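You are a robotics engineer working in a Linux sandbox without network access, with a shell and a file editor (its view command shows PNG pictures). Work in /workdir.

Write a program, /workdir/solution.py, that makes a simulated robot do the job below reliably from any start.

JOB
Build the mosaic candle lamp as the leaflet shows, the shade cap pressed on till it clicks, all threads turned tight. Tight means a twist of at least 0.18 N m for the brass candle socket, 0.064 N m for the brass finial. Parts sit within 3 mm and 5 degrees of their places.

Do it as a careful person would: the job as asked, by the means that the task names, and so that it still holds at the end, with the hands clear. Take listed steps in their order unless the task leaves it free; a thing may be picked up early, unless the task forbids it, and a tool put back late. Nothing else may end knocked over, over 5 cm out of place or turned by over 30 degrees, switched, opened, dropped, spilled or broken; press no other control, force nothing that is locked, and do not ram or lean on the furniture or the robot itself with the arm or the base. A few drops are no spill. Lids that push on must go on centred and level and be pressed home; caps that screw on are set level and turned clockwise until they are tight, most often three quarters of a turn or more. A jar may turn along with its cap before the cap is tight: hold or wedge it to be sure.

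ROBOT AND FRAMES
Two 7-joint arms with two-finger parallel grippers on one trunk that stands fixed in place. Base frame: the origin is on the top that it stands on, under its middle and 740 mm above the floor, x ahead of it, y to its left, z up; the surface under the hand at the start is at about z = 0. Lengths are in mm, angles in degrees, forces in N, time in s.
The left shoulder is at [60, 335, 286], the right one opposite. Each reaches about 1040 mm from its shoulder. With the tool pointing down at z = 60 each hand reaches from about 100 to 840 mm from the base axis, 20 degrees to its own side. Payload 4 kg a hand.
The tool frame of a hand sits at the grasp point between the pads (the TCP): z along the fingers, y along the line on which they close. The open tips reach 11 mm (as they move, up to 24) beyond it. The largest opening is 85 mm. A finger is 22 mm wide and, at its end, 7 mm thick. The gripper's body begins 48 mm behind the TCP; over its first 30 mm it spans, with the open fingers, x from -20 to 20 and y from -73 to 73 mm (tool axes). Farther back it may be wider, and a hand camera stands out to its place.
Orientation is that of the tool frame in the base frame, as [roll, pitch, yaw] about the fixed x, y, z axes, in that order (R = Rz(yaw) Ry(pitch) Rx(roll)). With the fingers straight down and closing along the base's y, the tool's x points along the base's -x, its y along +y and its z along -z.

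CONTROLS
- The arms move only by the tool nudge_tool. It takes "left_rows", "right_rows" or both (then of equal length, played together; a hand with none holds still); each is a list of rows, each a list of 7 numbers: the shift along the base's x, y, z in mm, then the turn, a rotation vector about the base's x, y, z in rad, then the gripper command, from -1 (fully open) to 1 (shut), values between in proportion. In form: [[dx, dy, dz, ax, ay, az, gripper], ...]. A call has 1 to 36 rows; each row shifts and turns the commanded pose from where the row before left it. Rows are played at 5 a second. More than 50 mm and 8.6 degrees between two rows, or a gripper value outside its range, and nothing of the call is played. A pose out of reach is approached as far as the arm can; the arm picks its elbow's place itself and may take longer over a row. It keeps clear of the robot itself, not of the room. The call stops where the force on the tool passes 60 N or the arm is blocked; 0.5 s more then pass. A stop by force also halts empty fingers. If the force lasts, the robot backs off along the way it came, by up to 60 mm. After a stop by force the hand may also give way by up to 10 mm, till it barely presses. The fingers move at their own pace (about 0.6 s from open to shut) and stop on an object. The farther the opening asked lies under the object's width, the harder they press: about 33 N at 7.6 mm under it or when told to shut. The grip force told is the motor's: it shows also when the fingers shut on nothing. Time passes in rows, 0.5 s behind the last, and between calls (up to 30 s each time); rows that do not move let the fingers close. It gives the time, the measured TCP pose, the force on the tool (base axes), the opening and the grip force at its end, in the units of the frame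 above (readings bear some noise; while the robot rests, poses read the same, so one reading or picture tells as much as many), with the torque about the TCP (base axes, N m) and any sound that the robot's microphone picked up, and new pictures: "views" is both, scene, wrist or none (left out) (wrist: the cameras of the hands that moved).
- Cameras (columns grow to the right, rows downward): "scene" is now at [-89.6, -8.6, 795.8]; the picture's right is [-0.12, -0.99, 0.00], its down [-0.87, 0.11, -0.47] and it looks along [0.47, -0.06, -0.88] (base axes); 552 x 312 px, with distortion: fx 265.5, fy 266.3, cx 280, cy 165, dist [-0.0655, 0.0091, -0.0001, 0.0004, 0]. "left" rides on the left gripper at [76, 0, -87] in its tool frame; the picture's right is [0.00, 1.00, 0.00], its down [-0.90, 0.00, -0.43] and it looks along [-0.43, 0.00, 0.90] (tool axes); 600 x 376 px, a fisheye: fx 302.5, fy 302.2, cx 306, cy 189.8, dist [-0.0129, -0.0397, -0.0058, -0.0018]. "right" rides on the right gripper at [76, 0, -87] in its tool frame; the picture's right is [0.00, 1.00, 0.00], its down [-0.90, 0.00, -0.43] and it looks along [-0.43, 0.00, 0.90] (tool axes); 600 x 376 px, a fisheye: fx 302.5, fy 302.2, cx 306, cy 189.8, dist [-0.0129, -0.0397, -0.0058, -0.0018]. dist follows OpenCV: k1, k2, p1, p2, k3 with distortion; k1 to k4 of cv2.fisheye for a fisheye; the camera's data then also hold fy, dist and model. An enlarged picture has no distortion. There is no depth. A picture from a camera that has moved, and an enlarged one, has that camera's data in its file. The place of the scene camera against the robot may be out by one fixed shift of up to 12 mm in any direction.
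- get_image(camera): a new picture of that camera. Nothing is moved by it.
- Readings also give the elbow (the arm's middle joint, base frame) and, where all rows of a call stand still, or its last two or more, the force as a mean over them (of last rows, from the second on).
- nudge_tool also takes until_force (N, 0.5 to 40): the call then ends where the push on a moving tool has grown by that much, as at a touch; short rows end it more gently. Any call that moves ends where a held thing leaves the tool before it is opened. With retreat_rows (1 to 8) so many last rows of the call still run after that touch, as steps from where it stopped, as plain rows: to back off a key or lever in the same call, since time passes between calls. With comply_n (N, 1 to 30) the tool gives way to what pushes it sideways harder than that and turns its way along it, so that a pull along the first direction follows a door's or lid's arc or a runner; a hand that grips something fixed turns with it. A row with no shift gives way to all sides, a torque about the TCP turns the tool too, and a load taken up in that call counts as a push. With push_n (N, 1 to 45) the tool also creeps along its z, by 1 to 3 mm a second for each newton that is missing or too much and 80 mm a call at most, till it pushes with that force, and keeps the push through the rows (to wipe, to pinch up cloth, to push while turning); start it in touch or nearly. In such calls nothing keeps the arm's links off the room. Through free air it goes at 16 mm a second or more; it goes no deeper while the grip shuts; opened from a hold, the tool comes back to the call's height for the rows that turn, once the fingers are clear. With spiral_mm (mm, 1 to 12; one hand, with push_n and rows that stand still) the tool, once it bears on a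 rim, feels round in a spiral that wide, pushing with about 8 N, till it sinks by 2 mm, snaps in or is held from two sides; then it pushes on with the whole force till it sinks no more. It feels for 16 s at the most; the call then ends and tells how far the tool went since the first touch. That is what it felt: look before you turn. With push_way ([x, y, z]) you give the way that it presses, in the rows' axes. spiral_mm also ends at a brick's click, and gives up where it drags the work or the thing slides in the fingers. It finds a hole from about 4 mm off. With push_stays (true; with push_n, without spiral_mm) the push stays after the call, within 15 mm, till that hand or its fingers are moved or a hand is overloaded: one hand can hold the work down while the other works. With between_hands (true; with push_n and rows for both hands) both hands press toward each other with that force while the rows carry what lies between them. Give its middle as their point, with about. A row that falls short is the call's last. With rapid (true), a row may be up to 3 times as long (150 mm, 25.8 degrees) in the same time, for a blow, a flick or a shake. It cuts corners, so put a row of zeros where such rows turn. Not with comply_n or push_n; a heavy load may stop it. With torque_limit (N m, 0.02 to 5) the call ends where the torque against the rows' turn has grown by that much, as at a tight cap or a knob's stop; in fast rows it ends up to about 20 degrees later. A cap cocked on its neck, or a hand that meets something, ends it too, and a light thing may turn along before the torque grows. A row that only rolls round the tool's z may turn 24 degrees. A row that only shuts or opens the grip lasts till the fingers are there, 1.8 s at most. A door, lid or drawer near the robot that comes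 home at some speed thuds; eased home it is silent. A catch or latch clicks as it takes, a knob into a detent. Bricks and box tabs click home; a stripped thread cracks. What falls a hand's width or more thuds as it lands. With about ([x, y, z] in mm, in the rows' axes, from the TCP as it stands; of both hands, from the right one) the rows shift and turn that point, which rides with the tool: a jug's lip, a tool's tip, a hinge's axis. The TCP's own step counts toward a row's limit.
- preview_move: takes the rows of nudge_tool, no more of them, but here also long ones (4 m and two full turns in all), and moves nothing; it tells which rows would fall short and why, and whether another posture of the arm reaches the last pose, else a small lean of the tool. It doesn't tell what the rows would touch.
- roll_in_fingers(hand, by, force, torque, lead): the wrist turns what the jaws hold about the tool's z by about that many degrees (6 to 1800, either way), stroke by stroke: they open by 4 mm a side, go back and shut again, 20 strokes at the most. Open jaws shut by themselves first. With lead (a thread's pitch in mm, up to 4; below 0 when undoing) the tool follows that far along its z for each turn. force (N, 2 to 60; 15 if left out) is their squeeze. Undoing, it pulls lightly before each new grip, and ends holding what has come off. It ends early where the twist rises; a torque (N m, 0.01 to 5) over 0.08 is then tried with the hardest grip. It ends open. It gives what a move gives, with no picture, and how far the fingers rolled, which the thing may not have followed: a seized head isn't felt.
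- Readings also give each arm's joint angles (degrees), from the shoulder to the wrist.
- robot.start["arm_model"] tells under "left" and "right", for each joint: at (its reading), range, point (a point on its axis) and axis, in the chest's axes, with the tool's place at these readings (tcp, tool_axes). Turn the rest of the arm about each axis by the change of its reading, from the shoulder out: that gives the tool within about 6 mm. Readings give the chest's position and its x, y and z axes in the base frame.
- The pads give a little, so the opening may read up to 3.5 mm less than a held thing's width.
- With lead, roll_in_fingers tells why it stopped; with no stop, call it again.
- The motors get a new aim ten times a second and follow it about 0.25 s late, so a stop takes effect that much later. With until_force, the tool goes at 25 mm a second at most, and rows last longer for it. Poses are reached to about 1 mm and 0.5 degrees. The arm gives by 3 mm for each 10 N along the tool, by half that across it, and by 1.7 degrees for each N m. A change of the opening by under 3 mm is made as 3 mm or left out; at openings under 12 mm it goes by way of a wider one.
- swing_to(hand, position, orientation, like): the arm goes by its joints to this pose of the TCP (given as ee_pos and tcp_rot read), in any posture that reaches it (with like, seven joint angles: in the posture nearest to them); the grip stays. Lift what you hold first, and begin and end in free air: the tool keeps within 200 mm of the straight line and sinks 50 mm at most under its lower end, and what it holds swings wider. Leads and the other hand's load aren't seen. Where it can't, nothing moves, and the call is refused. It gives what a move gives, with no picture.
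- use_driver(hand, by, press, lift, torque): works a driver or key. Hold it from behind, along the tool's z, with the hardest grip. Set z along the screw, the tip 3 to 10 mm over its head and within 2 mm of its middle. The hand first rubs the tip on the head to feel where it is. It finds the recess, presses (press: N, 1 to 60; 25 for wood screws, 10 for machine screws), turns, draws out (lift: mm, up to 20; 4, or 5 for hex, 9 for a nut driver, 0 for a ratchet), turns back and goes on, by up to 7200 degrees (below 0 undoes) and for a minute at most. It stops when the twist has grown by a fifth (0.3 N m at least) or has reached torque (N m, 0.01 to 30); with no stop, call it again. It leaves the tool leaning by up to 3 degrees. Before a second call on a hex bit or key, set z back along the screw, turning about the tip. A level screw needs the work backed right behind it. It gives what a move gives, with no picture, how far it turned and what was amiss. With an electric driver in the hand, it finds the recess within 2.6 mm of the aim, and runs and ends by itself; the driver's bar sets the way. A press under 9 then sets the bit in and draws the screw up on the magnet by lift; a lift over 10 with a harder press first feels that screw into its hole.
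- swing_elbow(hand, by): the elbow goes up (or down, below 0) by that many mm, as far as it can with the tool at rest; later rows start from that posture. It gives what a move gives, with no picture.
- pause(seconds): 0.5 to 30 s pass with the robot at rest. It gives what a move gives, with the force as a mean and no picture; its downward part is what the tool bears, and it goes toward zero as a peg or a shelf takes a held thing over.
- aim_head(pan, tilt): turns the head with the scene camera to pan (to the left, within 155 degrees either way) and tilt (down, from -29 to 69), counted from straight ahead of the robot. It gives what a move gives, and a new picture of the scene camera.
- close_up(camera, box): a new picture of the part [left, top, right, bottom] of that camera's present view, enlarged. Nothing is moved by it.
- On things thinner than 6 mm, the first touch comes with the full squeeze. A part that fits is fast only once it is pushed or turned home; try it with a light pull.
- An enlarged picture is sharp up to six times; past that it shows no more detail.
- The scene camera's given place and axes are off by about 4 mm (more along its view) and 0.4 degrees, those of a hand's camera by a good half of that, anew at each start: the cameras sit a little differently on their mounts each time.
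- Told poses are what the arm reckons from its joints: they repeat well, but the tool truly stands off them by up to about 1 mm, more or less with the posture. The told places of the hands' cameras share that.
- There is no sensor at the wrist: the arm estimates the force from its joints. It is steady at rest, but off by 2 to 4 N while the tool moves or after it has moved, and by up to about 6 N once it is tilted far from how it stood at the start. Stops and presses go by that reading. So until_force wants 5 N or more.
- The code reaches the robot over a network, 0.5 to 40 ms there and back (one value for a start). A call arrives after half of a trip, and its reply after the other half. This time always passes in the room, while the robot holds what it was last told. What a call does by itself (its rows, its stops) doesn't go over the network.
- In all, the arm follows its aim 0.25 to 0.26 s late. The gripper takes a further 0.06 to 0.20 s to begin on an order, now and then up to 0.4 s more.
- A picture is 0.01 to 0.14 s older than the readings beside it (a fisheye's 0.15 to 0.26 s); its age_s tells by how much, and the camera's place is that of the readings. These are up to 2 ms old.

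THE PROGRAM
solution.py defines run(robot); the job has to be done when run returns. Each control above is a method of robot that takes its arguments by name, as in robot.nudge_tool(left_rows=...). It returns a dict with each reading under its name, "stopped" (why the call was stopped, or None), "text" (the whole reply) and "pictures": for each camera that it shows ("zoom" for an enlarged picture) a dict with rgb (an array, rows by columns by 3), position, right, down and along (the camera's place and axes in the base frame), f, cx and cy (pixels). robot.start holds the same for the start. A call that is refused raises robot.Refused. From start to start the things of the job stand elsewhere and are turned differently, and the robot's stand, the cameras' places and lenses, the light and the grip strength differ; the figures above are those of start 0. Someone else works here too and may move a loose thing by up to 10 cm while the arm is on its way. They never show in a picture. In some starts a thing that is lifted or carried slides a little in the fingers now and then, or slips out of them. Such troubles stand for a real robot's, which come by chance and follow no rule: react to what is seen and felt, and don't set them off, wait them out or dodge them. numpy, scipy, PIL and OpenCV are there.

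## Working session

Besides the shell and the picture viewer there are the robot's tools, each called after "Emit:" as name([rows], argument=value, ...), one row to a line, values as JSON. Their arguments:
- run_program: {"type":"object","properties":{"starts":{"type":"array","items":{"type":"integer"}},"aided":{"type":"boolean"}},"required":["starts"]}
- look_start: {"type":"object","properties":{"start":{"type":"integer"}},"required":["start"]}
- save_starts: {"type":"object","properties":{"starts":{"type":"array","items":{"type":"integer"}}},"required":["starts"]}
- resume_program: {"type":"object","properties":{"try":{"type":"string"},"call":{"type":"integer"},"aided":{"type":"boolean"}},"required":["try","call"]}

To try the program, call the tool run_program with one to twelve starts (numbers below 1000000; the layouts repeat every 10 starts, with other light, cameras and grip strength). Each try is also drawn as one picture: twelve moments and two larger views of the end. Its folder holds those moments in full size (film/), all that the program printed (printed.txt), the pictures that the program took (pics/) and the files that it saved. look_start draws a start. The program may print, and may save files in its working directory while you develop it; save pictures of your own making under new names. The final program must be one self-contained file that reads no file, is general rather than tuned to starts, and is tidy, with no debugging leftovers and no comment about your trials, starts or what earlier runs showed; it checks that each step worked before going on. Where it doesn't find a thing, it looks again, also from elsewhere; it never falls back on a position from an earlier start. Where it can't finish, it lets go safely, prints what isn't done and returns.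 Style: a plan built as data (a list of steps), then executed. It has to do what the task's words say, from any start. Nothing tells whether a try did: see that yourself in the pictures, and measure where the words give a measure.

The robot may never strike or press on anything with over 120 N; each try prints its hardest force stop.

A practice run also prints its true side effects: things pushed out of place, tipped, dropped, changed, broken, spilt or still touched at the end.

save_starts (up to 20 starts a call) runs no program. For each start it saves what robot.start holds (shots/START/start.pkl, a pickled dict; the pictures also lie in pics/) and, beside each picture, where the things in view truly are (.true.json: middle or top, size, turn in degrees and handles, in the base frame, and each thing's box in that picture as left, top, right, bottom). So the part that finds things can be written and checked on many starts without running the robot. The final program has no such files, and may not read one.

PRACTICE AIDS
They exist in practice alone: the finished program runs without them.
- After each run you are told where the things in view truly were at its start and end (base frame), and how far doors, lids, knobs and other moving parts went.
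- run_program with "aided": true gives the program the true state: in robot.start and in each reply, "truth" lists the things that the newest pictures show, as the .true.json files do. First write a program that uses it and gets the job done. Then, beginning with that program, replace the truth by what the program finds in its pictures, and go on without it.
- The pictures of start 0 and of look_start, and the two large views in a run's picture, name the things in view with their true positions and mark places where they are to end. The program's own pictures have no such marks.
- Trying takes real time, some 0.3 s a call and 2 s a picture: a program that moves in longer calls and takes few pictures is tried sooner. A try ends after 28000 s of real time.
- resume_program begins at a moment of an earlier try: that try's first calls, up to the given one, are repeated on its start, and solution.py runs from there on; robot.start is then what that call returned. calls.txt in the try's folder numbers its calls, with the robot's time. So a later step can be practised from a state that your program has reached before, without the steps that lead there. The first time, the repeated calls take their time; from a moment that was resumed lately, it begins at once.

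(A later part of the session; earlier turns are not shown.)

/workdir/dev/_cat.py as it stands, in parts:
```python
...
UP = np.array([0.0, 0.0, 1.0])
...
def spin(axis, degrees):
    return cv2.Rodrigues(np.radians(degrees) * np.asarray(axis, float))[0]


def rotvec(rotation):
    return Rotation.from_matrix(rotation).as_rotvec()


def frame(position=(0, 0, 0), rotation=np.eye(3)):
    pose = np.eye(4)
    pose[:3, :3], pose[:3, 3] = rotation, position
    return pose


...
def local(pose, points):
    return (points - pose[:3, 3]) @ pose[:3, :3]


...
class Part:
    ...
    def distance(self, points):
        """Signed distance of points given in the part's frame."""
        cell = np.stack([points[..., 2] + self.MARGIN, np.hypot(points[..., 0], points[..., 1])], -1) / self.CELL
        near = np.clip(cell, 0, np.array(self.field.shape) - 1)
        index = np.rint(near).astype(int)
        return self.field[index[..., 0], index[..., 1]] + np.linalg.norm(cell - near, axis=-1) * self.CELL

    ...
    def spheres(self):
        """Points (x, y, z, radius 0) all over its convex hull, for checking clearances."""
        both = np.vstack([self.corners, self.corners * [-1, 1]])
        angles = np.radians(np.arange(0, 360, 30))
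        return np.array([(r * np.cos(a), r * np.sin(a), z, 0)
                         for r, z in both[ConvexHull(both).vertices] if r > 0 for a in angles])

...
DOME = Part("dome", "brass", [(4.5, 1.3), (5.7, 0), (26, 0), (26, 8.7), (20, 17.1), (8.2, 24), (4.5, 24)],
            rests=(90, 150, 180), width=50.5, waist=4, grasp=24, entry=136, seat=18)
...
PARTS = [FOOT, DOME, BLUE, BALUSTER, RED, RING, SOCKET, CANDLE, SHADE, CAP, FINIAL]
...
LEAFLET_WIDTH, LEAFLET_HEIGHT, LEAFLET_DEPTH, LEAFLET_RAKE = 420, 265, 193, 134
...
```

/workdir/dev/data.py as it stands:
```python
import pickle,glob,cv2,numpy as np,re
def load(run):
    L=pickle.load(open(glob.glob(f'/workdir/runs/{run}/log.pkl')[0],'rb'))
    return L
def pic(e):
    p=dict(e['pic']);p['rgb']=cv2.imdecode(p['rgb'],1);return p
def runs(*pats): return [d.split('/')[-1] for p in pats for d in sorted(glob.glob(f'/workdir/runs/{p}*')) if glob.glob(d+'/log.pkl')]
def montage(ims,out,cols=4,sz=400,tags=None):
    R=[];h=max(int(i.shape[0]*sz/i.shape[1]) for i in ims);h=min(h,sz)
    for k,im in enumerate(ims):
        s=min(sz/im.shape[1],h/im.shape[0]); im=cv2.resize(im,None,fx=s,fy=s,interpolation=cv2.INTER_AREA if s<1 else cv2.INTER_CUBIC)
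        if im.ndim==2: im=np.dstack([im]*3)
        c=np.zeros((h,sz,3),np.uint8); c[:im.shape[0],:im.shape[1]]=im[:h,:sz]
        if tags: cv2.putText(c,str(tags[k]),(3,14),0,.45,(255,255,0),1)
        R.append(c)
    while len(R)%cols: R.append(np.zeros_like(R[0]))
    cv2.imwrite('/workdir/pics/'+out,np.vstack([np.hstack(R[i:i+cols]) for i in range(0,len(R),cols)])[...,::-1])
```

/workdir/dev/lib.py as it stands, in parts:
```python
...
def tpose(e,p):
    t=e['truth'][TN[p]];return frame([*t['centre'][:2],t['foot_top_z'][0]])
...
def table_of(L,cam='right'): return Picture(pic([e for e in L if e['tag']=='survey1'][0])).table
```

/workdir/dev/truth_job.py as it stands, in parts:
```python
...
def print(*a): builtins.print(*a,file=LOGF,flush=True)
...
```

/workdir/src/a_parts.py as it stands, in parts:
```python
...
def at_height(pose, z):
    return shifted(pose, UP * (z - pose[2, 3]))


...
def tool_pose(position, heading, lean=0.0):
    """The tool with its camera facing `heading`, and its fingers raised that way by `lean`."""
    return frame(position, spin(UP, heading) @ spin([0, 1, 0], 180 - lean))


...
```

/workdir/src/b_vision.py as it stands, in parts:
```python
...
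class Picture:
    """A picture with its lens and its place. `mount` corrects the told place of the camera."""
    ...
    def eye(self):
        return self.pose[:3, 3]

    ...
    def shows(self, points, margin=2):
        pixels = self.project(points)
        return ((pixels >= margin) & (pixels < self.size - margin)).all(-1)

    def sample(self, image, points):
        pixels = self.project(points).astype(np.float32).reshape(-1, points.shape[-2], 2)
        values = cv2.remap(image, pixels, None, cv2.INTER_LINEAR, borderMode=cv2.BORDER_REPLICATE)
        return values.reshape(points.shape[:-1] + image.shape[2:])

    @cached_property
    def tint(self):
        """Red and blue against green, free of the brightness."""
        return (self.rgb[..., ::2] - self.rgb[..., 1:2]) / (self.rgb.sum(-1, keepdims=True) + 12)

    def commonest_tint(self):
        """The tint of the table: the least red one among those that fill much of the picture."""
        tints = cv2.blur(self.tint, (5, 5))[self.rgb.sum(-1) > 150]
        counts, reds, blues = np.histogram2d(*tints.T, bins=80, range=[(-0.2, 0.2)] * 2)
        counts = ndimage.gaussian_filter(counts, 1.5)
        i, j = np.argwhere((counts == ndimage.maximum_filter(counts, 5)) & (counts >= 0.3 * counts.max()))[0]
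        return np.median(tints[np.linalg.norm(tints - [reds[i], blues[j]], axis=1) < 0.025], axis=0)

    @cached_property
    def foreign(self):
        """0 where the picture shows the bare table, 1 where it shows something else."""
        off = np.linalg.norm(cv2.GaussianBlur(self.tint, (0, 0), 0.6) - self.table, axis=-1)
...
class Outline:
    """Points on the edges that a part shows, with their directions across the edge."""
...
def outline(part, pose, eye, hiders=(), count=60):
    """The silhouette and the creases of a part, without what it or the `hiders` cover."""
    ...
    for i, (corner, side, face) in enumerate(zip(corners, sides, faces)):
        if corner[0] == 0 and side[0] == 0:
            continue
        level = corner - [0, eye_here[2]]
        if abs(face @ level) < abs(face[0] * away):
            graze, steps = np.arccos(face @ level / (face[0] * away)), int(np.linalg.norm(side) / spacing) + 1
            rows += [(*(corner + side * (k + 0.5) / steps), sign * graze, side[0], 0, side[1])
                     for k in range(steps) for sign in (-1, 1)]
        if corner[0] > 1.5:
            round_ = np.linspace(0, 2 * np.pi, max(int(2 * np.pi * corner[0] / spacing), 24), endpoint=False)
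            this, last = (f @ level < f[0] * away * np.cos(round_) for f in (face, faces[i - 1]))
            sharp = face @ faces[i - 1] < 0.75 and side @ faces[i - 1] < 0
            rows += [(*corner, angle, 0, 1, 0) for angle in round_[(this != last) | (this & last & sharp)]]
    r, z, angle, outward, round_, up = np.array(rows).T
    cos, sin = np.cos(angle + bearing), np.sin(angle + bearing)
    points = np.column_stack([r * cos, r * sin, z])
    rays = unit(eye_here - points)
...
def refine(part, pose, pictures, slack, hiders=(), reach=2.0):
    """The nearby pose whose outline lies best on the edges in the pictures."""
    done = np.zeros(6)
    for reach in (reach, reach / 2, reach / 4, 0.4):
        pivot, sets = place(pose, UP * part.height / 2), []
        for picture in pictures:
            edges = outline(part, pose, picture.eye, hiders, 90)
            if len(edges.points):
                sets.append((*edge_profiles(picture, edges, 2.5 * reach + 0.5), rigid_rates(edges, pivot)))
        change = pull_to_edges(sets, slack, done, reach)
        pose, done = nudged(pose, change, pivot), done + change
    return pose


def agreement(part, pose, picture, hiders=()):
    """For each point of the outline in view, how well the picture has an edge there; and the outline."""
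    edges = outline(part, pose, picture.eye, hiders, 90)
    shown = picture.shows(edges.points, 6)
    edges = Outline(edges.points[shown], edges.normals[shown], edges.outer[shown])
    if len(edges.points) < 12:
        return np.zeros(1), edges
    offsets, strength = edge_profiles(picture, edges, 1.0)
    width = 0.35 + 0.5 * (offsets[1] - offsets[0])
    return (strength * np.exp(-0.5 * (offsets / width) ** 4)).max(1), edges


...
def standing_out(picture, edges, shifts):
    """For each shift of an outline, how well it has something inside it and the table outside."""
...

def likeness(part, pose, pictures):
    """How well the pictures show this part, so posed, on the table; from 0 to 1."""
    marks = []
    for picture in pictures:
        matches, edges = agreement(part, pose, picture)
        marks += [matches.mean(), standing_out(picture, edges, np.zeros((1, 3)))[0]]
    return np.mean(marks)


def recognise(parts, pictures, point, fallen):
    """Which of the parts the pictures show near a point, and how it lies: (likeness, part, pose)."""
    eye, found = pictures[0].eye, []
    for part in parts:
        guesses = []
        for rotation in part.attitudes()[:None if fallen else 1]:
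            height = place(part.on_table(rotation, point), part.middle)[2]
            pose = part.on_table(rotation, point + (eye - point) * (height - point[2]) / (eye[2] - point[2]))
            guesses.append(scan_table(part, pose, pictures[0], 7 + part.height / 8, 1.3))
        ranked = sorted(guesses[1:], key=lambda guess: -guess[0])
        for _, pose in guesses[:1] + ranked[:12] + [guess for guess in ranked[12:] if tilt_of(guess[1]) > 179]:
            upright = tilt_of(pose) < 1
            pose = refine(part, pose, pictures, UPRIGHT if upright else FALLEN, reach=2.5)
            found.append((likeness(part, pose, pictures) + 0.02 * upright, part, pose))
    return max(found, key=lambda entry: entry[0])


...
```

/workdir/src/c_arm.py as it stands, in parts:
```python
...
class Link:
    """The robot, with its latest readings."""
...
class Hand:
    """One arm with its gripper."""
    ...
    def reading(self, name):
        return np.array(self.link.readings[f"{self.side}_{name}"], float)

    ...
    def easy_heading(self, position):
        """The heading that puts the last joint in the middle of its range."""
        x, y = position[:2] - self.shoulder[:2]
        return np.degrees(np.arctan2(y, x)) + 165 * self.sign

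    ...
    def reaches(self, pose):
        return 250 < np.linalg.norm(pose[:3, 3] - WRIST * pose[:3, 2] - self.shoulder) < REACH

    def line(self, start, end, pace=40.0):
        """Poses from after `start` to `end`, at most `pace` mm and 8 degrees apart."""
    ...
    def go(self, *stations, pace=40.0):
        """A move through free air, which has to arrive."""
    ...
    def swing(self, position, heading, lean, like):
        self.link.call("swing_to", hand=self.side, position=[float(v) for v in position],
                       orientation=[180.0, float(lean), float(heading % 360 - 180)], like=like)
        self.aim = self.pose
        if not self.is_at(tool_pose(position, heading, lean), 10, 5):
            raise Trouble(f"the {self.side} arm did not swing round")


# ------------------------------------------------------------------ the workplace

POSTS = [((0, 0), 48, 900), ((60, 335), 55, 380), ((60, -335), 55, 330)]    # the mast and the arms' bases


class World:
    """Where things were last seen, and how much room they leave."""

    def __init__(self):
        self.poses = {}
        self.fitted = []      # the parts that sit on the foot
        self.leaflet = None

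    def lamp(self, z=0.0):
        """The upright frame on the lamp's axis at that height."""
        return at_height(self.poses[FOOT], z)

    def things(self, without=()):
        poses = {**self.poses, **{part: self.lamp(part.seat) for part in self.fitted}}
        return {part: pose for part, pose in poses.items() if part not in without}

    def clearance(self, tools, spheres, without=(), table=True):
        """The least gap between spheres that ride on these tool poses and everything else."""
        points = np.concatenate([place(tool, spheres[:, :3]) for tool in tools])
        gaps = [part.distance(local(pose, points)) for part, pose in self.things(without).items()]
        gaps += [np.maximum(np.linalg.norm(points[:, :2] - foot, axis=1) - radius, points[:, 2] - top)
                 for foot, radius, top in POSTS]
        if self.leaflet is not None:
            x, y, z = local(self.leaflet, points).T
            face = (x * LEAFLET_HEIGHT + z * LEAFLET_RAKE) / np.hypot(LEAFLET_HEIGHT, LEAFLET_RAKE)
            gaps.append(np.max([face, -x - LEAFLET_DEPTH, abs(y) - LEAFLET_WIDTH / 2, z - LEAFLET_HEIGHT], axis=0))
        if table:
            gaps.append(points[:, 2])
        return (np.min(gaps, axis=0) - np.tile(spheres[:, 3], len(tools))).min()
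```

```bash
cd /workdir/dev && python - <<'EOF'
s=open('/workdir/src/b_vision.py').read()
s=s.replace("if corner[0] > 1.5:","if corner[0] > 0:")
a=s.index('def likeness');b=s.index('def recognise')
s=s[:a]+'''def likeness(part, pose, pictures):
    """How well the pictures show this part, so posed, on the table. Holes, studs and wicks count extra."""
    marks = []
    for picture in pictures:
        matches, edges = agreement(part, pose, picture)
        details = matches[np.linalg.norm(local(pose, edges.points)[:, :2], axis=1) < 6]
        marks.append((matches.mean() + standing_out(picture, edges, np.zeros((1, 3)))[0]) / 2
                     + 0.2 * np.clip((details - 0.45).sum() / 20, -1, 1))
    return np.mean(marks)


'''+s[b:]
s=s.replace("""    edges = outline(part, pose, picture.eye, hiders, 90)
    shown = picture.shows(edges.points, 6)
    edges = Outline(edges.points[shown], edges.normals[shown], edges.outer[shown])
    if len(edges.points) < 12:
        return np.zeros(1), edges
""","""    edges = outline(part, pose, picture.eye, hiders, 90)
    if len(edges.points) == 0:
        return np.zeros(0), edges
""")
s=s.replace("For each point of the outline in view, how","For each point of the outline, how")
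open('/workdir/src/b_vision.py','w').write(s)
EOF
python rec2.py surveyz > o1 & python rec2.py hoverz > o2; wait; cat o1 o2
```

```text
nohit 020_start211 ['surveyz', 'red bead']
nohit 020_start9 ['surveyz', 'blue bead']
foot           17 [0.91 1.07 1.15 0.05 0.07 0.09 0.84 1.01 1.06 0.04 3.17 7.59 0.91 1.07 1.15]
baluster       15 [0.95 1.04 1.09 0.48 0.57 0.71 0.35 0.48 0.54 0.27 2.83 6.47 0.95 1.04 1.09]
red bead       6 [0.83 1.01 1.05 0.   0.   0.   0.83 1.01 1.05 0.51 3.59 6.25 0.83 1.01 1.05]
candle         17 [0.98 1.03 1.07 0.   0.   0.   0.98 1.03 1.07 0.41 2.42 7.07 0.98 1.03 1.07]
shade cap      17 [0.71 0.8  0.88 0.4  0.5  0.63 0.09 0.32 0.44 0.24 2.82 6.5  0.71 0.8  0.88]
blue bead      14 [0.9  1.02 1.07 0.   0.   0.   0.9  1.02 1.07 0.3  3.4  7.59 0.9  1.02 1.07]
shade ring     17 [0.88 1.09 1.13 0.3  0.33 0.48 0.54 0.74 0.82 0.4  2.8  7.95 0.88 1.09 1.13]
candle socket  13 [0.73 0.91 0.94 0.1  0.39 0.49 0.44 0.5  0.81 0.6  2.89 8.33 0.73 0.91 0.94]
shade          17 [0.45 0.75 0.81 0.   0.   0.   0.45 0.75 0.81 0.54 3.04 8.6  0.45 0.75 0.81]
finial         17 [0.82 0.86 0.94 0.09 0.16 0.21 0.65 0.71 0.85 0.33 2.89 6.57 0.82 0.86 0.94]
dome           12 [0.81 0.96 0.99 0.39 0.68 0.79 0.19 0.28 0.6  0.16 3.03 5.33 0.81 0.96 0.99]
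0.2964672026810823
dome           11 [0.92 0.94 0.96 0.36 0.45 0.5  0.45 0.49 0.56 0.47 1.93 2.77 0.44 0.51 0.71]
blue bead      9 [0.85 0.92 0.96 0.   0.   0.   0.85 0.92 0.96 0.74 1.57 2.64 0.19 0.25 0.26]
baluster       10 [1.01 1.02 1.05 0.39 0.43 0.48 0.53 0.59 0.63 1.4  1.81 2.26 0.69 0.74 0.79]
red bead       9 [0.91 0.93 0.98 0.   0.   0.   0.91 0.93 0.98 0.6  1.79 2.55 0.17 0.22 0.24]
shade ring     10 [0.98 1.01 1.09 0.33 0.34 0.36 0.63 0.67 0.75 0.64 1.55 2.17 0.6  0.65 0.71]
candle socket  9 [0.87 0.88 0.91 0.33 0.39 0.42 0.47 0.51 0.54 0.31 1.23 1.81 0.42 0.42 0.5 ]
candle         8 [0.98 1.   1.03 0.   0.   0.   0.98 1.   1.03 0.88 1.55 2.43 0.21 0.23 0.24]
shade          8 [0.62 0.65 0.69 0.   0.   0.   0.62 0.65 0.69 0.12 1.84 3.43 0.09 0.11 0.19]
shade cap      7 [0.75 0.77 0.82 0.34 0.39 0.42 0.34 0.4  0.43 0.97 1.49 2.88 0.32 0.34 0.39]
finial         7 [0.74 0.79 0.81 0.08 0.11 0.13 0.61 0.69 0.71 1.26 1.6  2.43 0.52 0.61 0.63]
1.5886149352247065
```

```bash
cd /workdir/dev && python - <<'EOF'
s=open('/workdir/src/c_arm.py').read()
a=s.index('# ------------------------------------------------------------------ the workplace')
s=s[:a]+'''# ------------------------------------------------------------------ the workplace

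POSTS = [((0, 0), 48, 900), ((60, 335), 55, 380), ((60, -335), 55, 330)]    # the mast and the arms' bases


class World:
    """Where things were last seen, and how much room they leave."""

    CELL = 5
    CELLS = np.dstack([*np.mgrid[-300:1000:CELL, -900:600:CELL], np.zeros((260, 300))])

    def __init__(self):
        self.poses = {}
        self.fitted = []      # the parts that sit on the foot
        self.leaflet = None
        self.bare = np.zeros(self.CELLS.shape[:2], bool)      # where the bare table has been seen
        self.paper = self.bare.copy()

    def note_table(self, picture):
        steep = np.linalg.norm(self.CELLS - picture.eye, axis=-1) < 1.7 * picture.eye[2]
        seen = steep & picture.shows(self.CELLS)
        self.bare |= seen & (picture.sample(picture.foreign, self.CELLS) < 0.5)
        self.paper |= seen & (picture.sample(picture.paper, self.CELLS) > 0.5)

    def fit_leaflet(self):
        """Looks for a straight edge of the leaflet's width, with paper behind it and table before and beside it."""
        paper = self.paper & ~self.bare
        ground = ndimage.uniform_filter(paper * 1.0 - self.bare, 2)
        edge = self.CELLS[paper & ndimage.binary_dilation(self.bare) & (self.CELLS[..., 0] > 0)]
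        half = LEAFLET_WIDTH / 2
        along = np.linspace(8 - half, half - 8, 15)
        pattern = np.array([(x, y, 0, sign) for x, sign in ((-50, 1), (-7, 1), (7, -1), (30, -1)) for y in along]
                           + [(-7, side * (half + out), 0, -1) for side in (-1, 1) for out in (8, 16, 24, 32)])
        best = 0.45
        for yaw in range(0, 360 if len(edge) else 0, 2):
            cells = (edge[:, None] + pattern[:, :3] @ spin(UP, yaw).T - self.CELLS[0, 0])[..., :2] / self.CELL
            scores = (ndimage.map_coordinates(ground, cells.T, order=0).T * pattern[:, 3]).mean(1)
            if scores.max() > best:
                best, self.leaflet = scores.max(), frame(edge[scores.argmax()], spin(UP, yaw))

    def open_places(self, part):
        """Places on the table where that part has most room, the best first."""
        table = self.bare.copy()
        for other, pose in self.poses.items():
            table |= np.linalg.norm((self.CELLS - pose[:3, 3])[..., :2], axis=-1) < other.radius + other.height / 3
        inland = ndimage.distance_transform_edt(ndimage.binary_closing(table, iterations=3))[::6, ::6] * self.CELL
        points = self.CELLS[::6, ::6][inland > 60]
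        room = np.minimum(self.gaps(points + UP * 10, [part]), inland[inland > 60])
        return points[np.argsort(-room)][:(room > part.radius + 25).sum()]

    def gaps(self, points, without=()):
        """How far each point is from the nearest thing."""
        gaps = [part.distance(local(pose, points)) for part, pose in self.poses.items() if part not in without]
        gaps += [np.maximum(np.linalg.norm(points[:, :2] - foot, axis=1) - radius, points[:, 2] - top)
                 for foot, radius, top in POSTS]
        if self.leaflet is not None:
            x, y, z = local(self.leaflet, points).T
            face = (x * LEAFLET_HEIGHT + z * LEAFLET_RAKE) / np.hypot(LEAFLET_HEIGHT, LEAFLET_RAKE)
            gaps.append(np.max([face, -x - LEAFLET_DEPTH, abs(y) - LEAFLET_WIDTH / 2, z - LEAFLET_HEIGHT], axis=0))
        return np.min(gaps, axis=0)

    def clearance(self, spheres, without=()):
        return (self.gaps(spheres[:, :3], without) - spheres[:, 3]).min()
'''
open('/workdir/src/c_arm.py','w').write(s)
s=open('/workdir/src/b_vision.py').read()
s=s.replace('''    @cached_property
    def features(self):''','''    @cached_property
    def paper(self):
        """1 where the picture is as pale as paper."""
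        pale = np.linalg.norm(self.tint - self.table - [0.055, 0.04], axis=-1) < 0.045
        bright = self.rgb.sum(-1) > 0.8 * np.median(self.rgb.sum(-1))
        return ndimage.grey_closing(np.float32(pale & bright), 5)

    @cached_property
    def features(self):''')
open('/workdir/src/b_vision.py','w').write(s)
EOF
cat > leaf2.py <<'EOF'
from lib import *
import time
ims=[]
for r in runs('018','019','020'):
    L=load(r);tb=table_of(L);w=World();t0=time.time()
    for e in L:
        if e['tag'] in('survey0','survey1'): w.note_table(Picture(pic(e),table=tb))
    w.fit_leaflet();t=L[0]['truth']['leaflet'];a=t['yaw']-90;T=frame(np.r_[t['centre'][:2],0]+spin(UP,a)[:,0]*96.5,spin(UP,a))
    d=np.linalg.inv(T)@w.leaflet;w.poses={p:tpose(L[0],p) for p in PARTS};O=w.open_places(DOME)
    print(r,d[:2,3].round(),np.degrees(rotvec(d[:3,:3]))[2].round(),'%.1fs'%(time.time()-t0),len(O),O[:3,:2].tolist())
    im=np.dstack([w.paper*200,w.bare*150,w.bare*0]).astype(np.uint8)
    for o in O[:15]: im[int((o[0]+300)/5),int((o[1]+900)/5)]=255
    ims.append(im[::-1,::-1])
montage(ims,'m.png',6,300)
EOF
python leaf2.py
```

```text
018_start1 [  3. -13.] -0.0 0.4s 198 [[150.0, 150.0], [180.0, 180.0], [120.0, 150.0]]
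019_start2 [ 0. -3.] -0.0 0.4s 174 [[-120.0, 180.0], [-120.0, 210.0], [-90.0, 180.0]]
019_start5 [ 2. -5.] 0.0 0.3s 192 [[-120.0, 210.0], [-90.0, 210.0], [-120.0, 240.0]]
019_start7 [-1. 16.] -0.0 0.4s 224 [[210.0, 180.0], [180.0, 150.0], [150.0, 150.0]]
019_start8 [-1. 14.] -0.0 0.3s 215 [[150.0, 150.0], [180.0, 180.0], [120.0, 150.0]]
020_start110 [-3. -4.] -0.0 0.4s 203 [[690.0, -240.0], [90.0, -150.0], [-30.0, 180.0]]
020_start211 [ 6. -9.] -0.0 0.3s 197 [[150.0, 150.0], [180.0, 180.0], [120.0, 150.0]]
020_start3 [-7. -4.] -1.0 0.3s 218 [[120.0, 150.0], [90.0, 150.0], [150.0, 180.0]]
020_start312 [-215.  230.] 84.0 0.3s 186 [[-120.0, 210.0], [-90.0, 210.0], [-90.0, 180.0]]
020_start4 [  3. -11.] -0.0 0.3s 208 [[150.0, -150.0], [150.0, -120.0], [180.0, -90.0]]
020_start413 [1. 1.] -1.0 0.3s 216 [[120.0, 150.0], [90.0, 150.0], [-60.0, 180.0]]
020_start514 [-5.  2.] -0.0 0.3s 214 [[150.0, -150.0], [150.0, -120.0], [180.0, -90.0]]
020_start6 [-1. 10.] 1.0 0.4s 200 [[120.0, -150.0], [150.0, -150.0], [150.0, -120.0]]
020_start615 [-4.  5.] 0.0 0.4s 187 [[90.0, -150.0], [-150.0, 180.0], [-120.0, 270.0]]
020_start716 [ -2. -15.] 1.0 0.4s 211 [[150.0, -150.0], [120.0, -150.0], [150.0, -120.0]]
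020_start817 [-3. -2.] -0.0 0.4s 228 [[210.0, 180.0], [180.0, 150.0], [150.0, 150.0]]
020_start9 [-3. -9.] 0.0 0.4s 228 [[180.0, -120.0], [150.0, -150.0], [150.0, -120.0]]
```

View /workdir/pics/m.png

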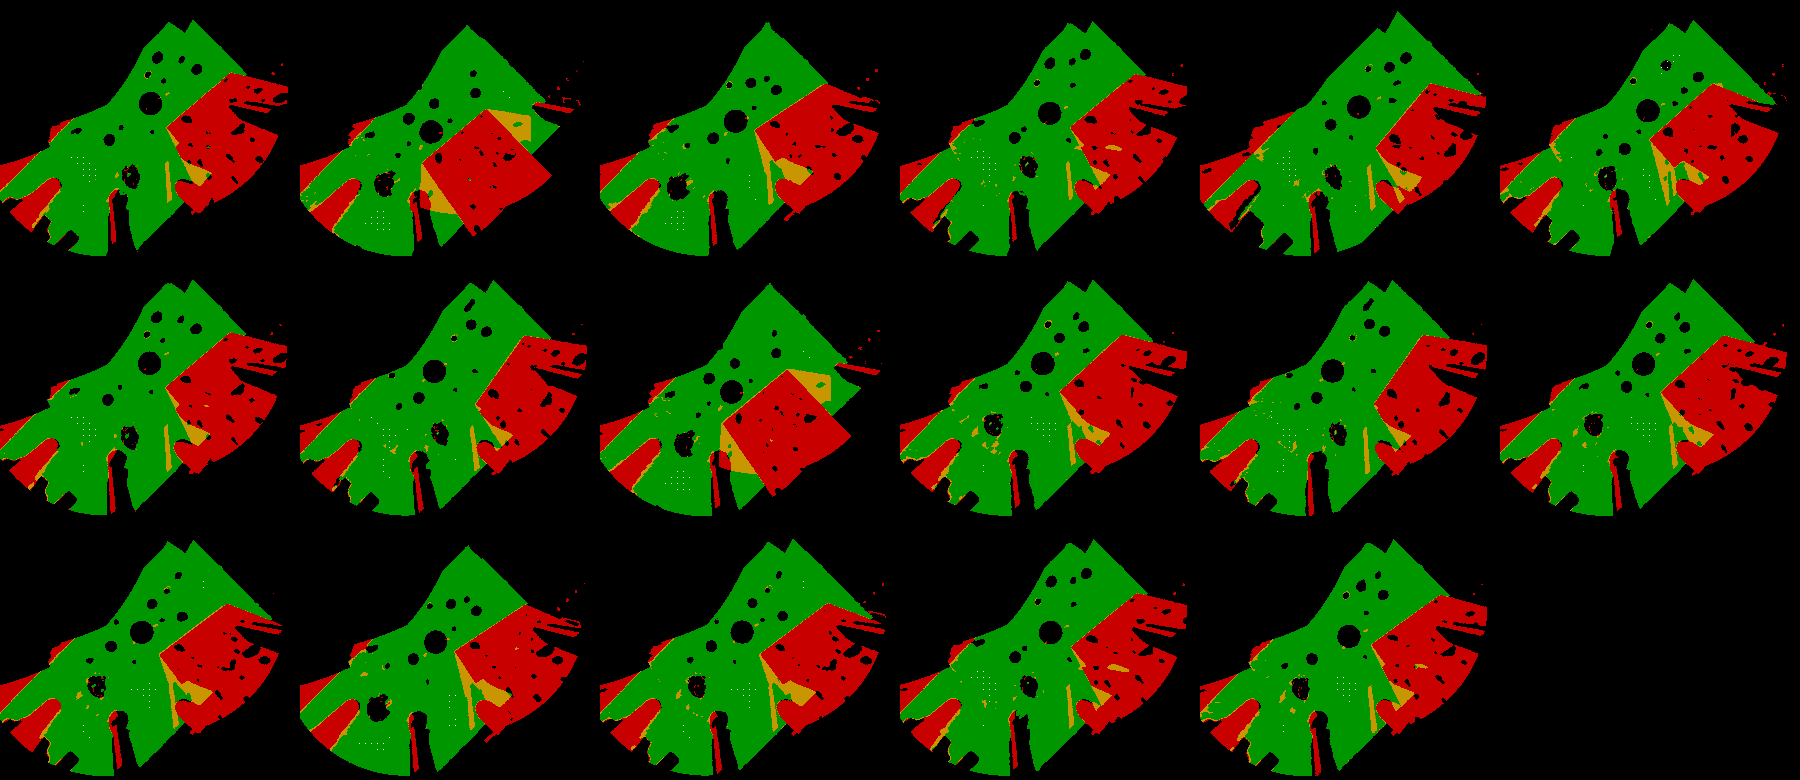

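```bash
cd /workdir/dev && python - <<'EOF'
s=open('/workdir/src/c_arm.py').read()
a=s.index('        self.paper = self.bare.copy()');b=s.index('    def open_places')
s=s[:a]+'''
    def note_table(self, picture):
        steep = np.linalg.norm(self.CELLS - picture.eye, axis=-1) < 1.7 * picture.eye[2]
        self.bare |= steep & picture.shows(self.CELLS) & (picture.sample(picture.foreign, self.CELLS) < 0.5)

    def fit_leaflet(self, pictures):
        """Stands the leaflet wherever paper borders on the table, and keeps the pose that fits best."""
        paper = np.any([each.sample(each.paper, self.CELLS) * each.shows(self.CELLS) > 0.5 for each in pictures], 0)
        edge = self.CELLS[paper & ~self.bare & ndimage.binary_dilation(self.bare) & (self.CELLS[..., 0] > 0)]
        half, slope = LEAFLET_WIDTH / 2, LEAFLET_RAKE / LEAFLET_HEIGHT
        along = np.linspace(7 - half, half - 7, 7)
        pattern = np.array([(-z * slope, y, z, 1) for z in (6, 50, 110, 180) for y in along]
                           + [(-z * slope, y, z, -1) for z in (6, 50, 110, 180) for y in (-half - 7, half + 7)]
                           + [(x, y, 0, -1) for x in (7, 40) for y in along])
        best = 0.3 * len(pictures) * (pattern[:, 3] > 0).sum()
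        for yaw in range(0, 360 if len(edge) else 0, 2):
            points = edge[:, None] + pattern[:, :3] @ spin(UP, yaw).T
            scores = sum((each.sample(each.paper, points) * each.shows(points)) @ pattern[:, 3] for each in pictures)
            if scores.max() > best:
                best, self.leaflet = scores.max(), frame(edge[scores.argmax()], spin(UP, yaw))

'''+s[b:]
open('/workdir/src/c_arm.py','w').write(s)
EOF
cat > leaf2.py <<'EOF'
from lib import *
import time
for r in runs('018','019','020'):
    L=load(r);tb=table_of(L);w=World();t0=time.time()
    Ps=[Picture(pic(e),table=tb) for e in L if e['tag'] in('survey0','survey1')]
    for P in Ps: w.note_table(P)
    w.fit_leaflet(Ps);t=L[0]['truth']['leaflet'];a=t['yaw']-90;T=frame(np.r_[t['centre'][:2],0]+spin(UP,a)[:,0]*96.5,spin(UP,a))
    d=np.linalg.inv(T)@w.leaflet
    print(r,d[:2,3].round(),np.degrees(rotvec(d[:3,:3]))[2].round(),'%.1fs'%(time.time()-t0))
EOF
python leaf2.py; cat xlib.py | sed -n 1,200p | grep -n "class Kin" -A45
```

```text
018_start1 [1. 1.] -0.0 1.6s
019_start2 [-0.  4.] -0.0 1.7s
019_start5 [0. 2.] 0.0 1.6s
019_start7 [-3.  5.] -0.0 1.7s
019_start8 [-2. -0.] -0.0 1.9s
020_start110 [-3.  3.] -0.0 2.0s
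020_start211 [5. 5.] -0.0 1.5s
020_start3 [-7. -4.] -1.0 1.5s
020_start312 [-7. -4.] -2.0 1.7s
020_start4 [ 1. 10.] 2.0 1.7s
020_start413 [1. 1.] -1.0 1.5s
020_start514 [-5.  2.] -0.0 1.6s
020_start6 [-1. 10.] 1.0 1.8s
020_start615 [-4.  5.] 0.0 1.6s
020_start716 [-3. -8.] 1.0 1.8s
020_start817 [-3.  5.] -0.0 1.8s
020_start9 [-2.  9.] 2.0 1.6s
7:class Kin:
8-    def __init__(s,start,h):
9-        m=start['arm_model'][h]; c=np.array(start['chest position']); A=np.array(start['chest axes']).T
10-        s.q0=np.radians(m['at']); s.P=np.array(m['point'])@A.T+c; s.A=np.array(m['axis'])@A.T
11-        s.A/=np.linalg.norm(s.A,axis=1)[:,None]
12-        s.tcp=A@np.array(m['tcp'])+c; s.R=A@np.array(m['tool_axes']).T; s.lim=np.radians(m['range'])
13-    def fk(s,q):
14-        R=np.eye(3);t=np.zeros(3);P=[];A=[]
15-        for i in range(7):
16-            P.append(R@s.P[i]+t);A.append(R@s.A[i])
17-            Ri=cv2.Rodrigues(s.A[i]*(q[i]-s.q0[i]))[0]
18-            t=t+R@(s.P[i]-Ri@s.P[i]);R=R@Ri
19-        return R@s.tcp+t,R@s.R,np.array(P),np.array(A)
20-    def ik(s,p,R,q,it=100,up=0):
21-        q=np.array(q,float)
22-        for _ in range(it):
23-            t,Rt,P,A=s.fk(q)
24-            e=np.r_[(p-t)/300,cv2.Rodrigues(R@Rt.T)[0].ravel()]
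25-            J=np.vstack([np.cross(A,t-P).T/300,A.T])
26-            Ji=J.T@np.linalg.inv(J@J.T+1e-4*np.eye(6))
27-            d=Ji@e
28-            if up:
29-                g=np.zeros(7);g[:3]=np.cross(A[:3],P[3]-P[:3])[:,2]/300
30-                d+=up*(g-Ji@(J@g))*(_<it-10)
31-            q=np.clip(q+d*min(1,.3/(np.abs(d).max()+1e-9)),s.lim[:,0],s.lim[:,1])
32-        return q,np.linalg.norm(e)*300
33-def project(pic,X):
34-    X=np.asarray(X,float)-pic['position']
35-    x,y,z=X@np.array(pic['right']),X@np.array(pic['down']),X@np.array(pic['along'])
36-    m=pic.get('model')
37-    if m=='fisheye':
38-        r=np.hypot(x,y)+1e-9;th=np.arctan2(r,z);k=pic['dist'];d=th*(1+k[0]*th**2+k[1]*th**4+k[2]*th**6+k[3]*th**8)
39-        u,v=x/r*d,y/r*d
40-    else:
41-        u,v=x/z,y/z
42-        if m=='radial':
43-            k=pic['dist'];r2=u*u+v*v;f=1+k[0]*r2+k[1]*r2*r2+k[4]*r2**3
44-            u,v=u*f+2*k[2]*u*v+k[3]*(r2+2*u*u),v*f+k[2]*(r2+2*v*v)+2*k[3]*u*v
45-    return np.stack([pic['cx']+pic['f']*u,pic['cy']+pic.get('fy',pic['f'])*v],-1)
46-class Bot:
47-    def __init__(s,robot):
48-        s.robot=robot;s.r=robot.start;s.g={'left':-1,'right':-1};s.pics={};s.log=[]
49-    def p(s,h): return np.array(s.r[h+'_ee_pos'])
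50-    def R(s,h): return R_of(s.r,h)
51-    def show(s,h,tag=''):
52-        r=s.r
```

```bash
cd /workdir && cat > dev/e12.py <<'EOF'

def run(robot):
    L=Link(robot);h=Hand(L,'right');l=Hand(L,'left')
    print(robot.start['arm_model']['right']['range'])
    for x in (l,h): x.go(at_height(x.pose,380))
    l.swing([400,480,400],90,0,[-20,20,-20,85,10,80,70])
    h.swing([577,-212,360],-152,-20,[0,25,-25,80,12,80,10])
    def prev(*st):
        poses=[h.aim]
        for s in st: poses+=h.line(poses[-1],s)
        ch=poses[::3]+poses[-1:]
        rows=[np.r_[b[:3,3]-a[:3,3],rotvec(b[:3,:3]@a[:3,:3].T),-1].tolist() for a,b in zip(ch,ch[1:])]
        r=robot.preview_move(right_rows=rows);return r
    r=prev(tool_pose([400,100,300],-110,0));print(list(r),repr(r['text']))
    r=prev(tool_pose([1100,100,300],-110,0));print(repr(r['text']))
    r=prev(tool_pose([400,100,300],-110,-66),tool_pose([400,100,20],-110,-66));print(repr(r['text']))
    r=prev(tool_pose([400,100,300],55,60),tool_pose([400,100,20],55,60));print(repr(r['text']))
    r=prev(tool_pose([400,100,300],-110,70),tool_pose([400,100,20],-110,70));print(repr(r['text']))
    r=prev(tool_pose([30,20,300],-110,0));print(repr(r['text']))
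    for p in ([330,60,300],[560,-150,300]):
      for dh in (0,60,100,140,-60,-100,-140):
        for lean in (-65,-40,0,50):
            t=tool_pose(p,h.easy_heading(np.array(p))+dh,lean)
            if not h.reaches(t): continue
            r=prev(t)['text']
            if 'short' in r: print(p,dh,lean,'PREV',r[:170]);continue
            try: h.go(t)
            except Trouble as e: print(e)
            print(p,dh,lean,h.reading('joint angles').round().astype(int).tolist(),h.reading('elbow').round().tolist())
EOF
cat src/a_parts.py src/b_vision.py src/c_arm.py dev/e12.py > solution.py
```

```text
(no output)
```

Emit:
run_program(starts=[0])

```text
start 0: the program ran to its end; ended at 112 s after 96 calls; force stops 0; side effects: none; picture: runs/021_start0/film.png
truly, at the start (base frame, mm): brass lamp foot middle [443.0, -140.0, 68.0], turned 146.0 degrees; brass dome middle [670.0, -230.0, 12.0], turned 109.0 degrees; blue bead middle [315.0, 72.0, 9.0], turned 103.0 degrees; brass baluster middle [544.0, -317.0, 22.0], turned 120.0 degrees; red bead middle [591.0, -65.0, 9.0], turned 107.0 degrees; brass shade ring middle [252.0, -23.0, 8.0], turned 169.0 degrees; short lamp candle middle [480.0, -271.0, 19.0], turned 161.0 degrees; mosaic lamp shade middle [136.0, 51.0, 59.0], turned 145.0 degrees; brass candle socket middle [235.0, 103.0, 15.0], turned -77.0 degrees; brass shade cap middle [612.0, -389.0, 18.0], turned -74.0 degrees; brass finial middle [338.0, -93.0, 20.0], turned -16.0 degrees; leaflet middle [368.0, -370.0, 133.0], turned 132.0 degrees
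truly, at the end (base frame, mm): brass lamp foot middle [443.0, -140.0, 68.0], turned 146.0 degrees; brass dome middle [670.0, -230.0, 12.0], turned 109.0 degrees; blue bead middle [315.0, 72.0, 9.0], turned 103.0 degrees; brass baluster middle [544.0, -317.0, 22.0], turned 120.0 degrees; red bead middle [591.0, -65.0, 9.0], turned 107.0 degrees; brass shade ring middle [252.0, -23.0, 8.0], turned 169.0 degrees; short lamp candle middle [480.0, -271.0, 19.0], turned 161.0 degrees; mosaic lamp shade middle [136.0, 51.0, 59.0], turned 145.0 degrees; brass candle socket middle [235.0, 103.0, 15.0], turned -77.0 degrees; brass shade cap middle [612.0, -389.0, 18.0], turned -74.0 degrees; brass finial middle [338.0, -93.0, 20.0], turned -16.0 degrees; leaflet middle [368.0, -370.0, 133.0], turned 132.0 degrees
 300] 60 0 [43, 36, 47, 66, 155, -88, -86] [247.0, -163.0, 624.0]
[560, -150, 300] 60 50 [64, 66, 82, 51, 165, -102, -88] [236.0, 14.0, 453.0]
[560, -150, 300] 100 -65 PREV right hand would fall short: row 6 (row 6: joint 5, 6 at its end (1 is at the shoulder); short by 1.0 mm and 3.0 degrees; no clear posture reaches the last pose from here
[560, -150, 300] 100 -40 [10, 52, 19, 41, 136, -117, -49] [387.0, -280.0, 546.0]
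[560, -150, 300] 100 0 [37, 33, 33, 66, 163, -85, -52] [249.0, -195.0, 637.0]
[560, -150, 300] 100 50 [88, 51, 81, 92, 174, -53, -66] [81.0, 1.0, 545.0]
[560, -150, 300] 140 0 [48, 38, 56, 67, 149, -90, -2] [244.0, -141.0, 614.0]
[560, -150, 300] 140 50 [97, 33, 88, 119, 134, -14, 11] [42.0, -97.0, 636.0]
[560, -150, 300] -60 -65 [87, 98, 134, 115, 97, -68, -176] [100.0, 84.0, 222.0]
[560, -150, 300] -60 -40 [79, 78, 128, 100, 107, -84, -174] [154.0, 72.0, 368.0]
[560, -150, 300] -60 0 PREV right hand would fall short: row 2, 3 (row 2: joint 6, 7 at its end (1 is at the shoulder); short by 2.0 mm and 8.0 degrees; another posture of the arm reaches the last p
[560, -150, 300] -100 -65 PREV right hand would fall short: row 1, 2, 3 (row 1: joint 7 at its end (1 is at the shoulder); short by 0.0 mm and 19.0 degrees; another posture of the arm reaches the last 
[560, -150, 300] -100 -40 PREV right hand would fall short: row 1, 2, 3 (row 1: joint 7 at its end (1 is at the shoulder); short by 0.0 mm and 16.0 degrees; another posture of the arm reaches the last 
[560, -150, 300] -100 0 PREV right hand would fall short: row 1, 2, 3 (row 1: joint 7 at its end (1 is at the shoulder); short by 2.0 mm and 15.0 degrees; another posture of the arm reaches the last 
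[560, -150, 300] -100 50 PREV right hand would fall short: row 1, 2, 3, 4, 5 (row 1: joint 6, 7 at its end (1 is at the shoulder); short by 1.0 mm and 13.0 degrees; another posture of the arm reaches 
[560, -150, 300] -140 -40 PREV right hand would fall short: row 1, 2, 3, 4 (row 1: joint 7 at its end (1 is at the shoulder); short by 0.0 mm and 20.0 degrees; another posture of the arm reaches the la
[560, -150, 300] -140 0 PREV right hand would fall short: row 1, 2, 3, 4, 5 (row 1: joint 7 at its end (1 is at the shoulder); short by 0.0 mm and 18.0 degrees; another posture of the arm reaches the
[560, -150, 300] -140 50 PREV right hand would fall short: row 1, 2, 3, 4, 5, 6 (row 1: joint 7 at its end (1 is at the shoulder); short by 1.0 mm and 17.0 degrees; another posture of the arm reaches
```

```bash
cd /workdir && cut -c1-420 runs/021_start0/printed.txt | head -42
```

```text
[[-175.0, 175.0], [-126.0, 126.0], [-175.0, 175.0], [2.0, 145.0], [-175.0, 175.0], [-117.0, 117.0], [-175.0, 175.0]]
['stopped', 'text', 'every row is in reach', 'pictures'] 'every row is in reach'
'right hand would fall short: row 2, 3, 4, 5, 6 (row 2: joint 4 at its end (1 is at the shoulder); short by 40.0 mm and 3.0 degrees; no clear posture reaches the last pose from here)'
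'every row is in reach'
'every row is in reach'
'right hand would fall short: row 2, 3, 4, 5, 6, 7, 8 (row 2: joint 6 at its end (1 is at the shoulder); short by 5.0 mm and 1.0 degrees; no clear posture reaches the last pose from here)'
'every row is in reach'
[330, 60, 300] 0 -65 [18, 9, -19, 141, -131, 39, 157] [120.0, -316.0, 702.0]
[330, 60, 300] 0 -40 [26, 4, -20, 119, -36, 25, 54] [86.0, -324.0, 706.0]
[330, 60, 300] 0 0 [51, 24, -6, 78, 3, 79, 13] [170.0, -202.0, 671.0]
[330, 60, 300] 60 -65 [-7, 45, -48, 93, -35, 68, 114] [352.0, -374.0, 586.0]
[330, 60, 300] 60 -40 [5, 31, -41, 88, -21, 69, 97] [274.0, -318.0, 648.0]
[330, 60, 300] 60 0 [37, 26, -29, 77, 12, 80, 65] [209.0, -224.0, 665.0]
[330, 60, 300] 60 50 [71, 44, -15, 65, 46, 109, 46] [159.0, -58.0, 591.0]
[330, 60, 300] 100 -65 [16, 63, -48, 51, -16, 111, 113] [420.0, -234.0, 482.0]
[330, 60, 300] 100 -40 [19, 49, -45, 59, -4, 100, 113] [358.0, -236.0, 567.0]
[330, 60, 300] 100 0 [32, 28, -39, 77, 17, 80, 100] [229.0, -234.0, 659.0]
[330, 60, 300] 100 50 [66, 26, -27, 99, 61, 82, 55] [140.0, -164.0, 664.0]
[330, 60, 300] 140 -40 PREV right hand would fall short: row 5 (row 5: joint 6 at its end (1 is at the shoulder); short by 0.0 mm and 8.0 degrees; no clear posture reaches the last pose from here; i
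[330, 60, 300] 140 0 [26, 31, -50, 77, 24, 82, 136] [253.0, -243.0, 649.0]
[330, 60, 300] 140 50 [48, 7, -31, 125, 79, 39, 71] [98.0, -297.0, 704.0]
[330, 60, 300] -60 -65 [85, 20, -7, 122, 82, 67, -139] [78.0, -184.0, 680.0]
[330, 60, 300] -60 -40 [70, 13, -10, 108, 50, 55, -97] [97.0, -246.0, 697.0]
[330, 60, 300] -60 0 [46, 24, -14, 78, 6, 79, -49] [183.0, -211.0, 670.0]
[330, 60, 300] -60 50 PREV right hand would fall short: row 3 (row 3: joint 6 at its end (1 is at the shoulder); short by 0.0 mm and 8.0 degrees; no clear posture reaches the last pose from here; i
[330, 60, 300] -100 -65 [90, 39, 4, 85, 53, 93, -131] [67.0, -62.0, 610.0]
[330, 60, 300] -100 -40 [78, 29, -1, 83, 38, 84, -118] [108.0, -132.0, 654.0]
[330, 60, 300] -100 0 [50, 24, -8, 78, 3, 78, -87] [173.0, -206.0, 672.0]
[330, 60, 300] -100 50 [19, 40, -19, 74, -33, 92, -60] [313.0, -248.0, 612.0]
[330, 60, 300] -140 -65 PREV right hand would fall short: row 6 (row 6: joint 6 at its end (1 is at the shoulder); short by 1.0 mm and 4.0 degrees; no clear posture reaches the last pose from here; i
[330, 60, 300] -140 -40 [73, 45, 6, 54, 23, 111, -134] [151.0, -47.0, 584.0]
[330, 60, 300] -140 0 [54, 23, -1, 78, 0, 78, -125] [161.0, -198.0, 673.0]
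[330, 60, 300] -140 50 [17, 20, -10, 107, -55, 62, -65] [196.0, -294.0, 682.0]
[560, -150, 300] 0 -65 [39, 16, 43, 134, 57, -48, -39] [157.0, -262.0, 690.0]
[560, -150, 300] 0 -40 [51, 13, 49, 112, 126, -36, -111] [127.0, -258.0, 695.0]
[560, -150, 300] 0 0 [47, 39, 57, 66, 148, -91, -142] [248.0, -139.0, 610.0]
[560, -150, 300] 60 -65 [4, 42, 27, 83, 108, -102, -48] [345.0, -313.0, 595.0]
[560, -150, 300] 60 -40 [18, 34, 35, 78, 124, -91, -62] [291.0, -262.0, 631.0]
[560, -150, 300] 60 0 [43, 36, 47, 66, 155, -88, -86] [247.0, -163.0, 624.0]
[560, -150, 300] 60 50 [64, 66, 82, 51, 165, -102, -88] [236.0, 14.0, 453.0]
[560, -150, 300] 100 -65 PREV right hand would fall short: row 6 (row 6: joint 5, 6 at its end (1 is at the shoulder); short by 1.0 mm and 3.0 degrees; no clear posture reaches the last pose from here
[560, -150, 300] 100 -40 [10, 52, 19, 41, 136, -117, -49] [387.0, -280.0, 546.0]
```

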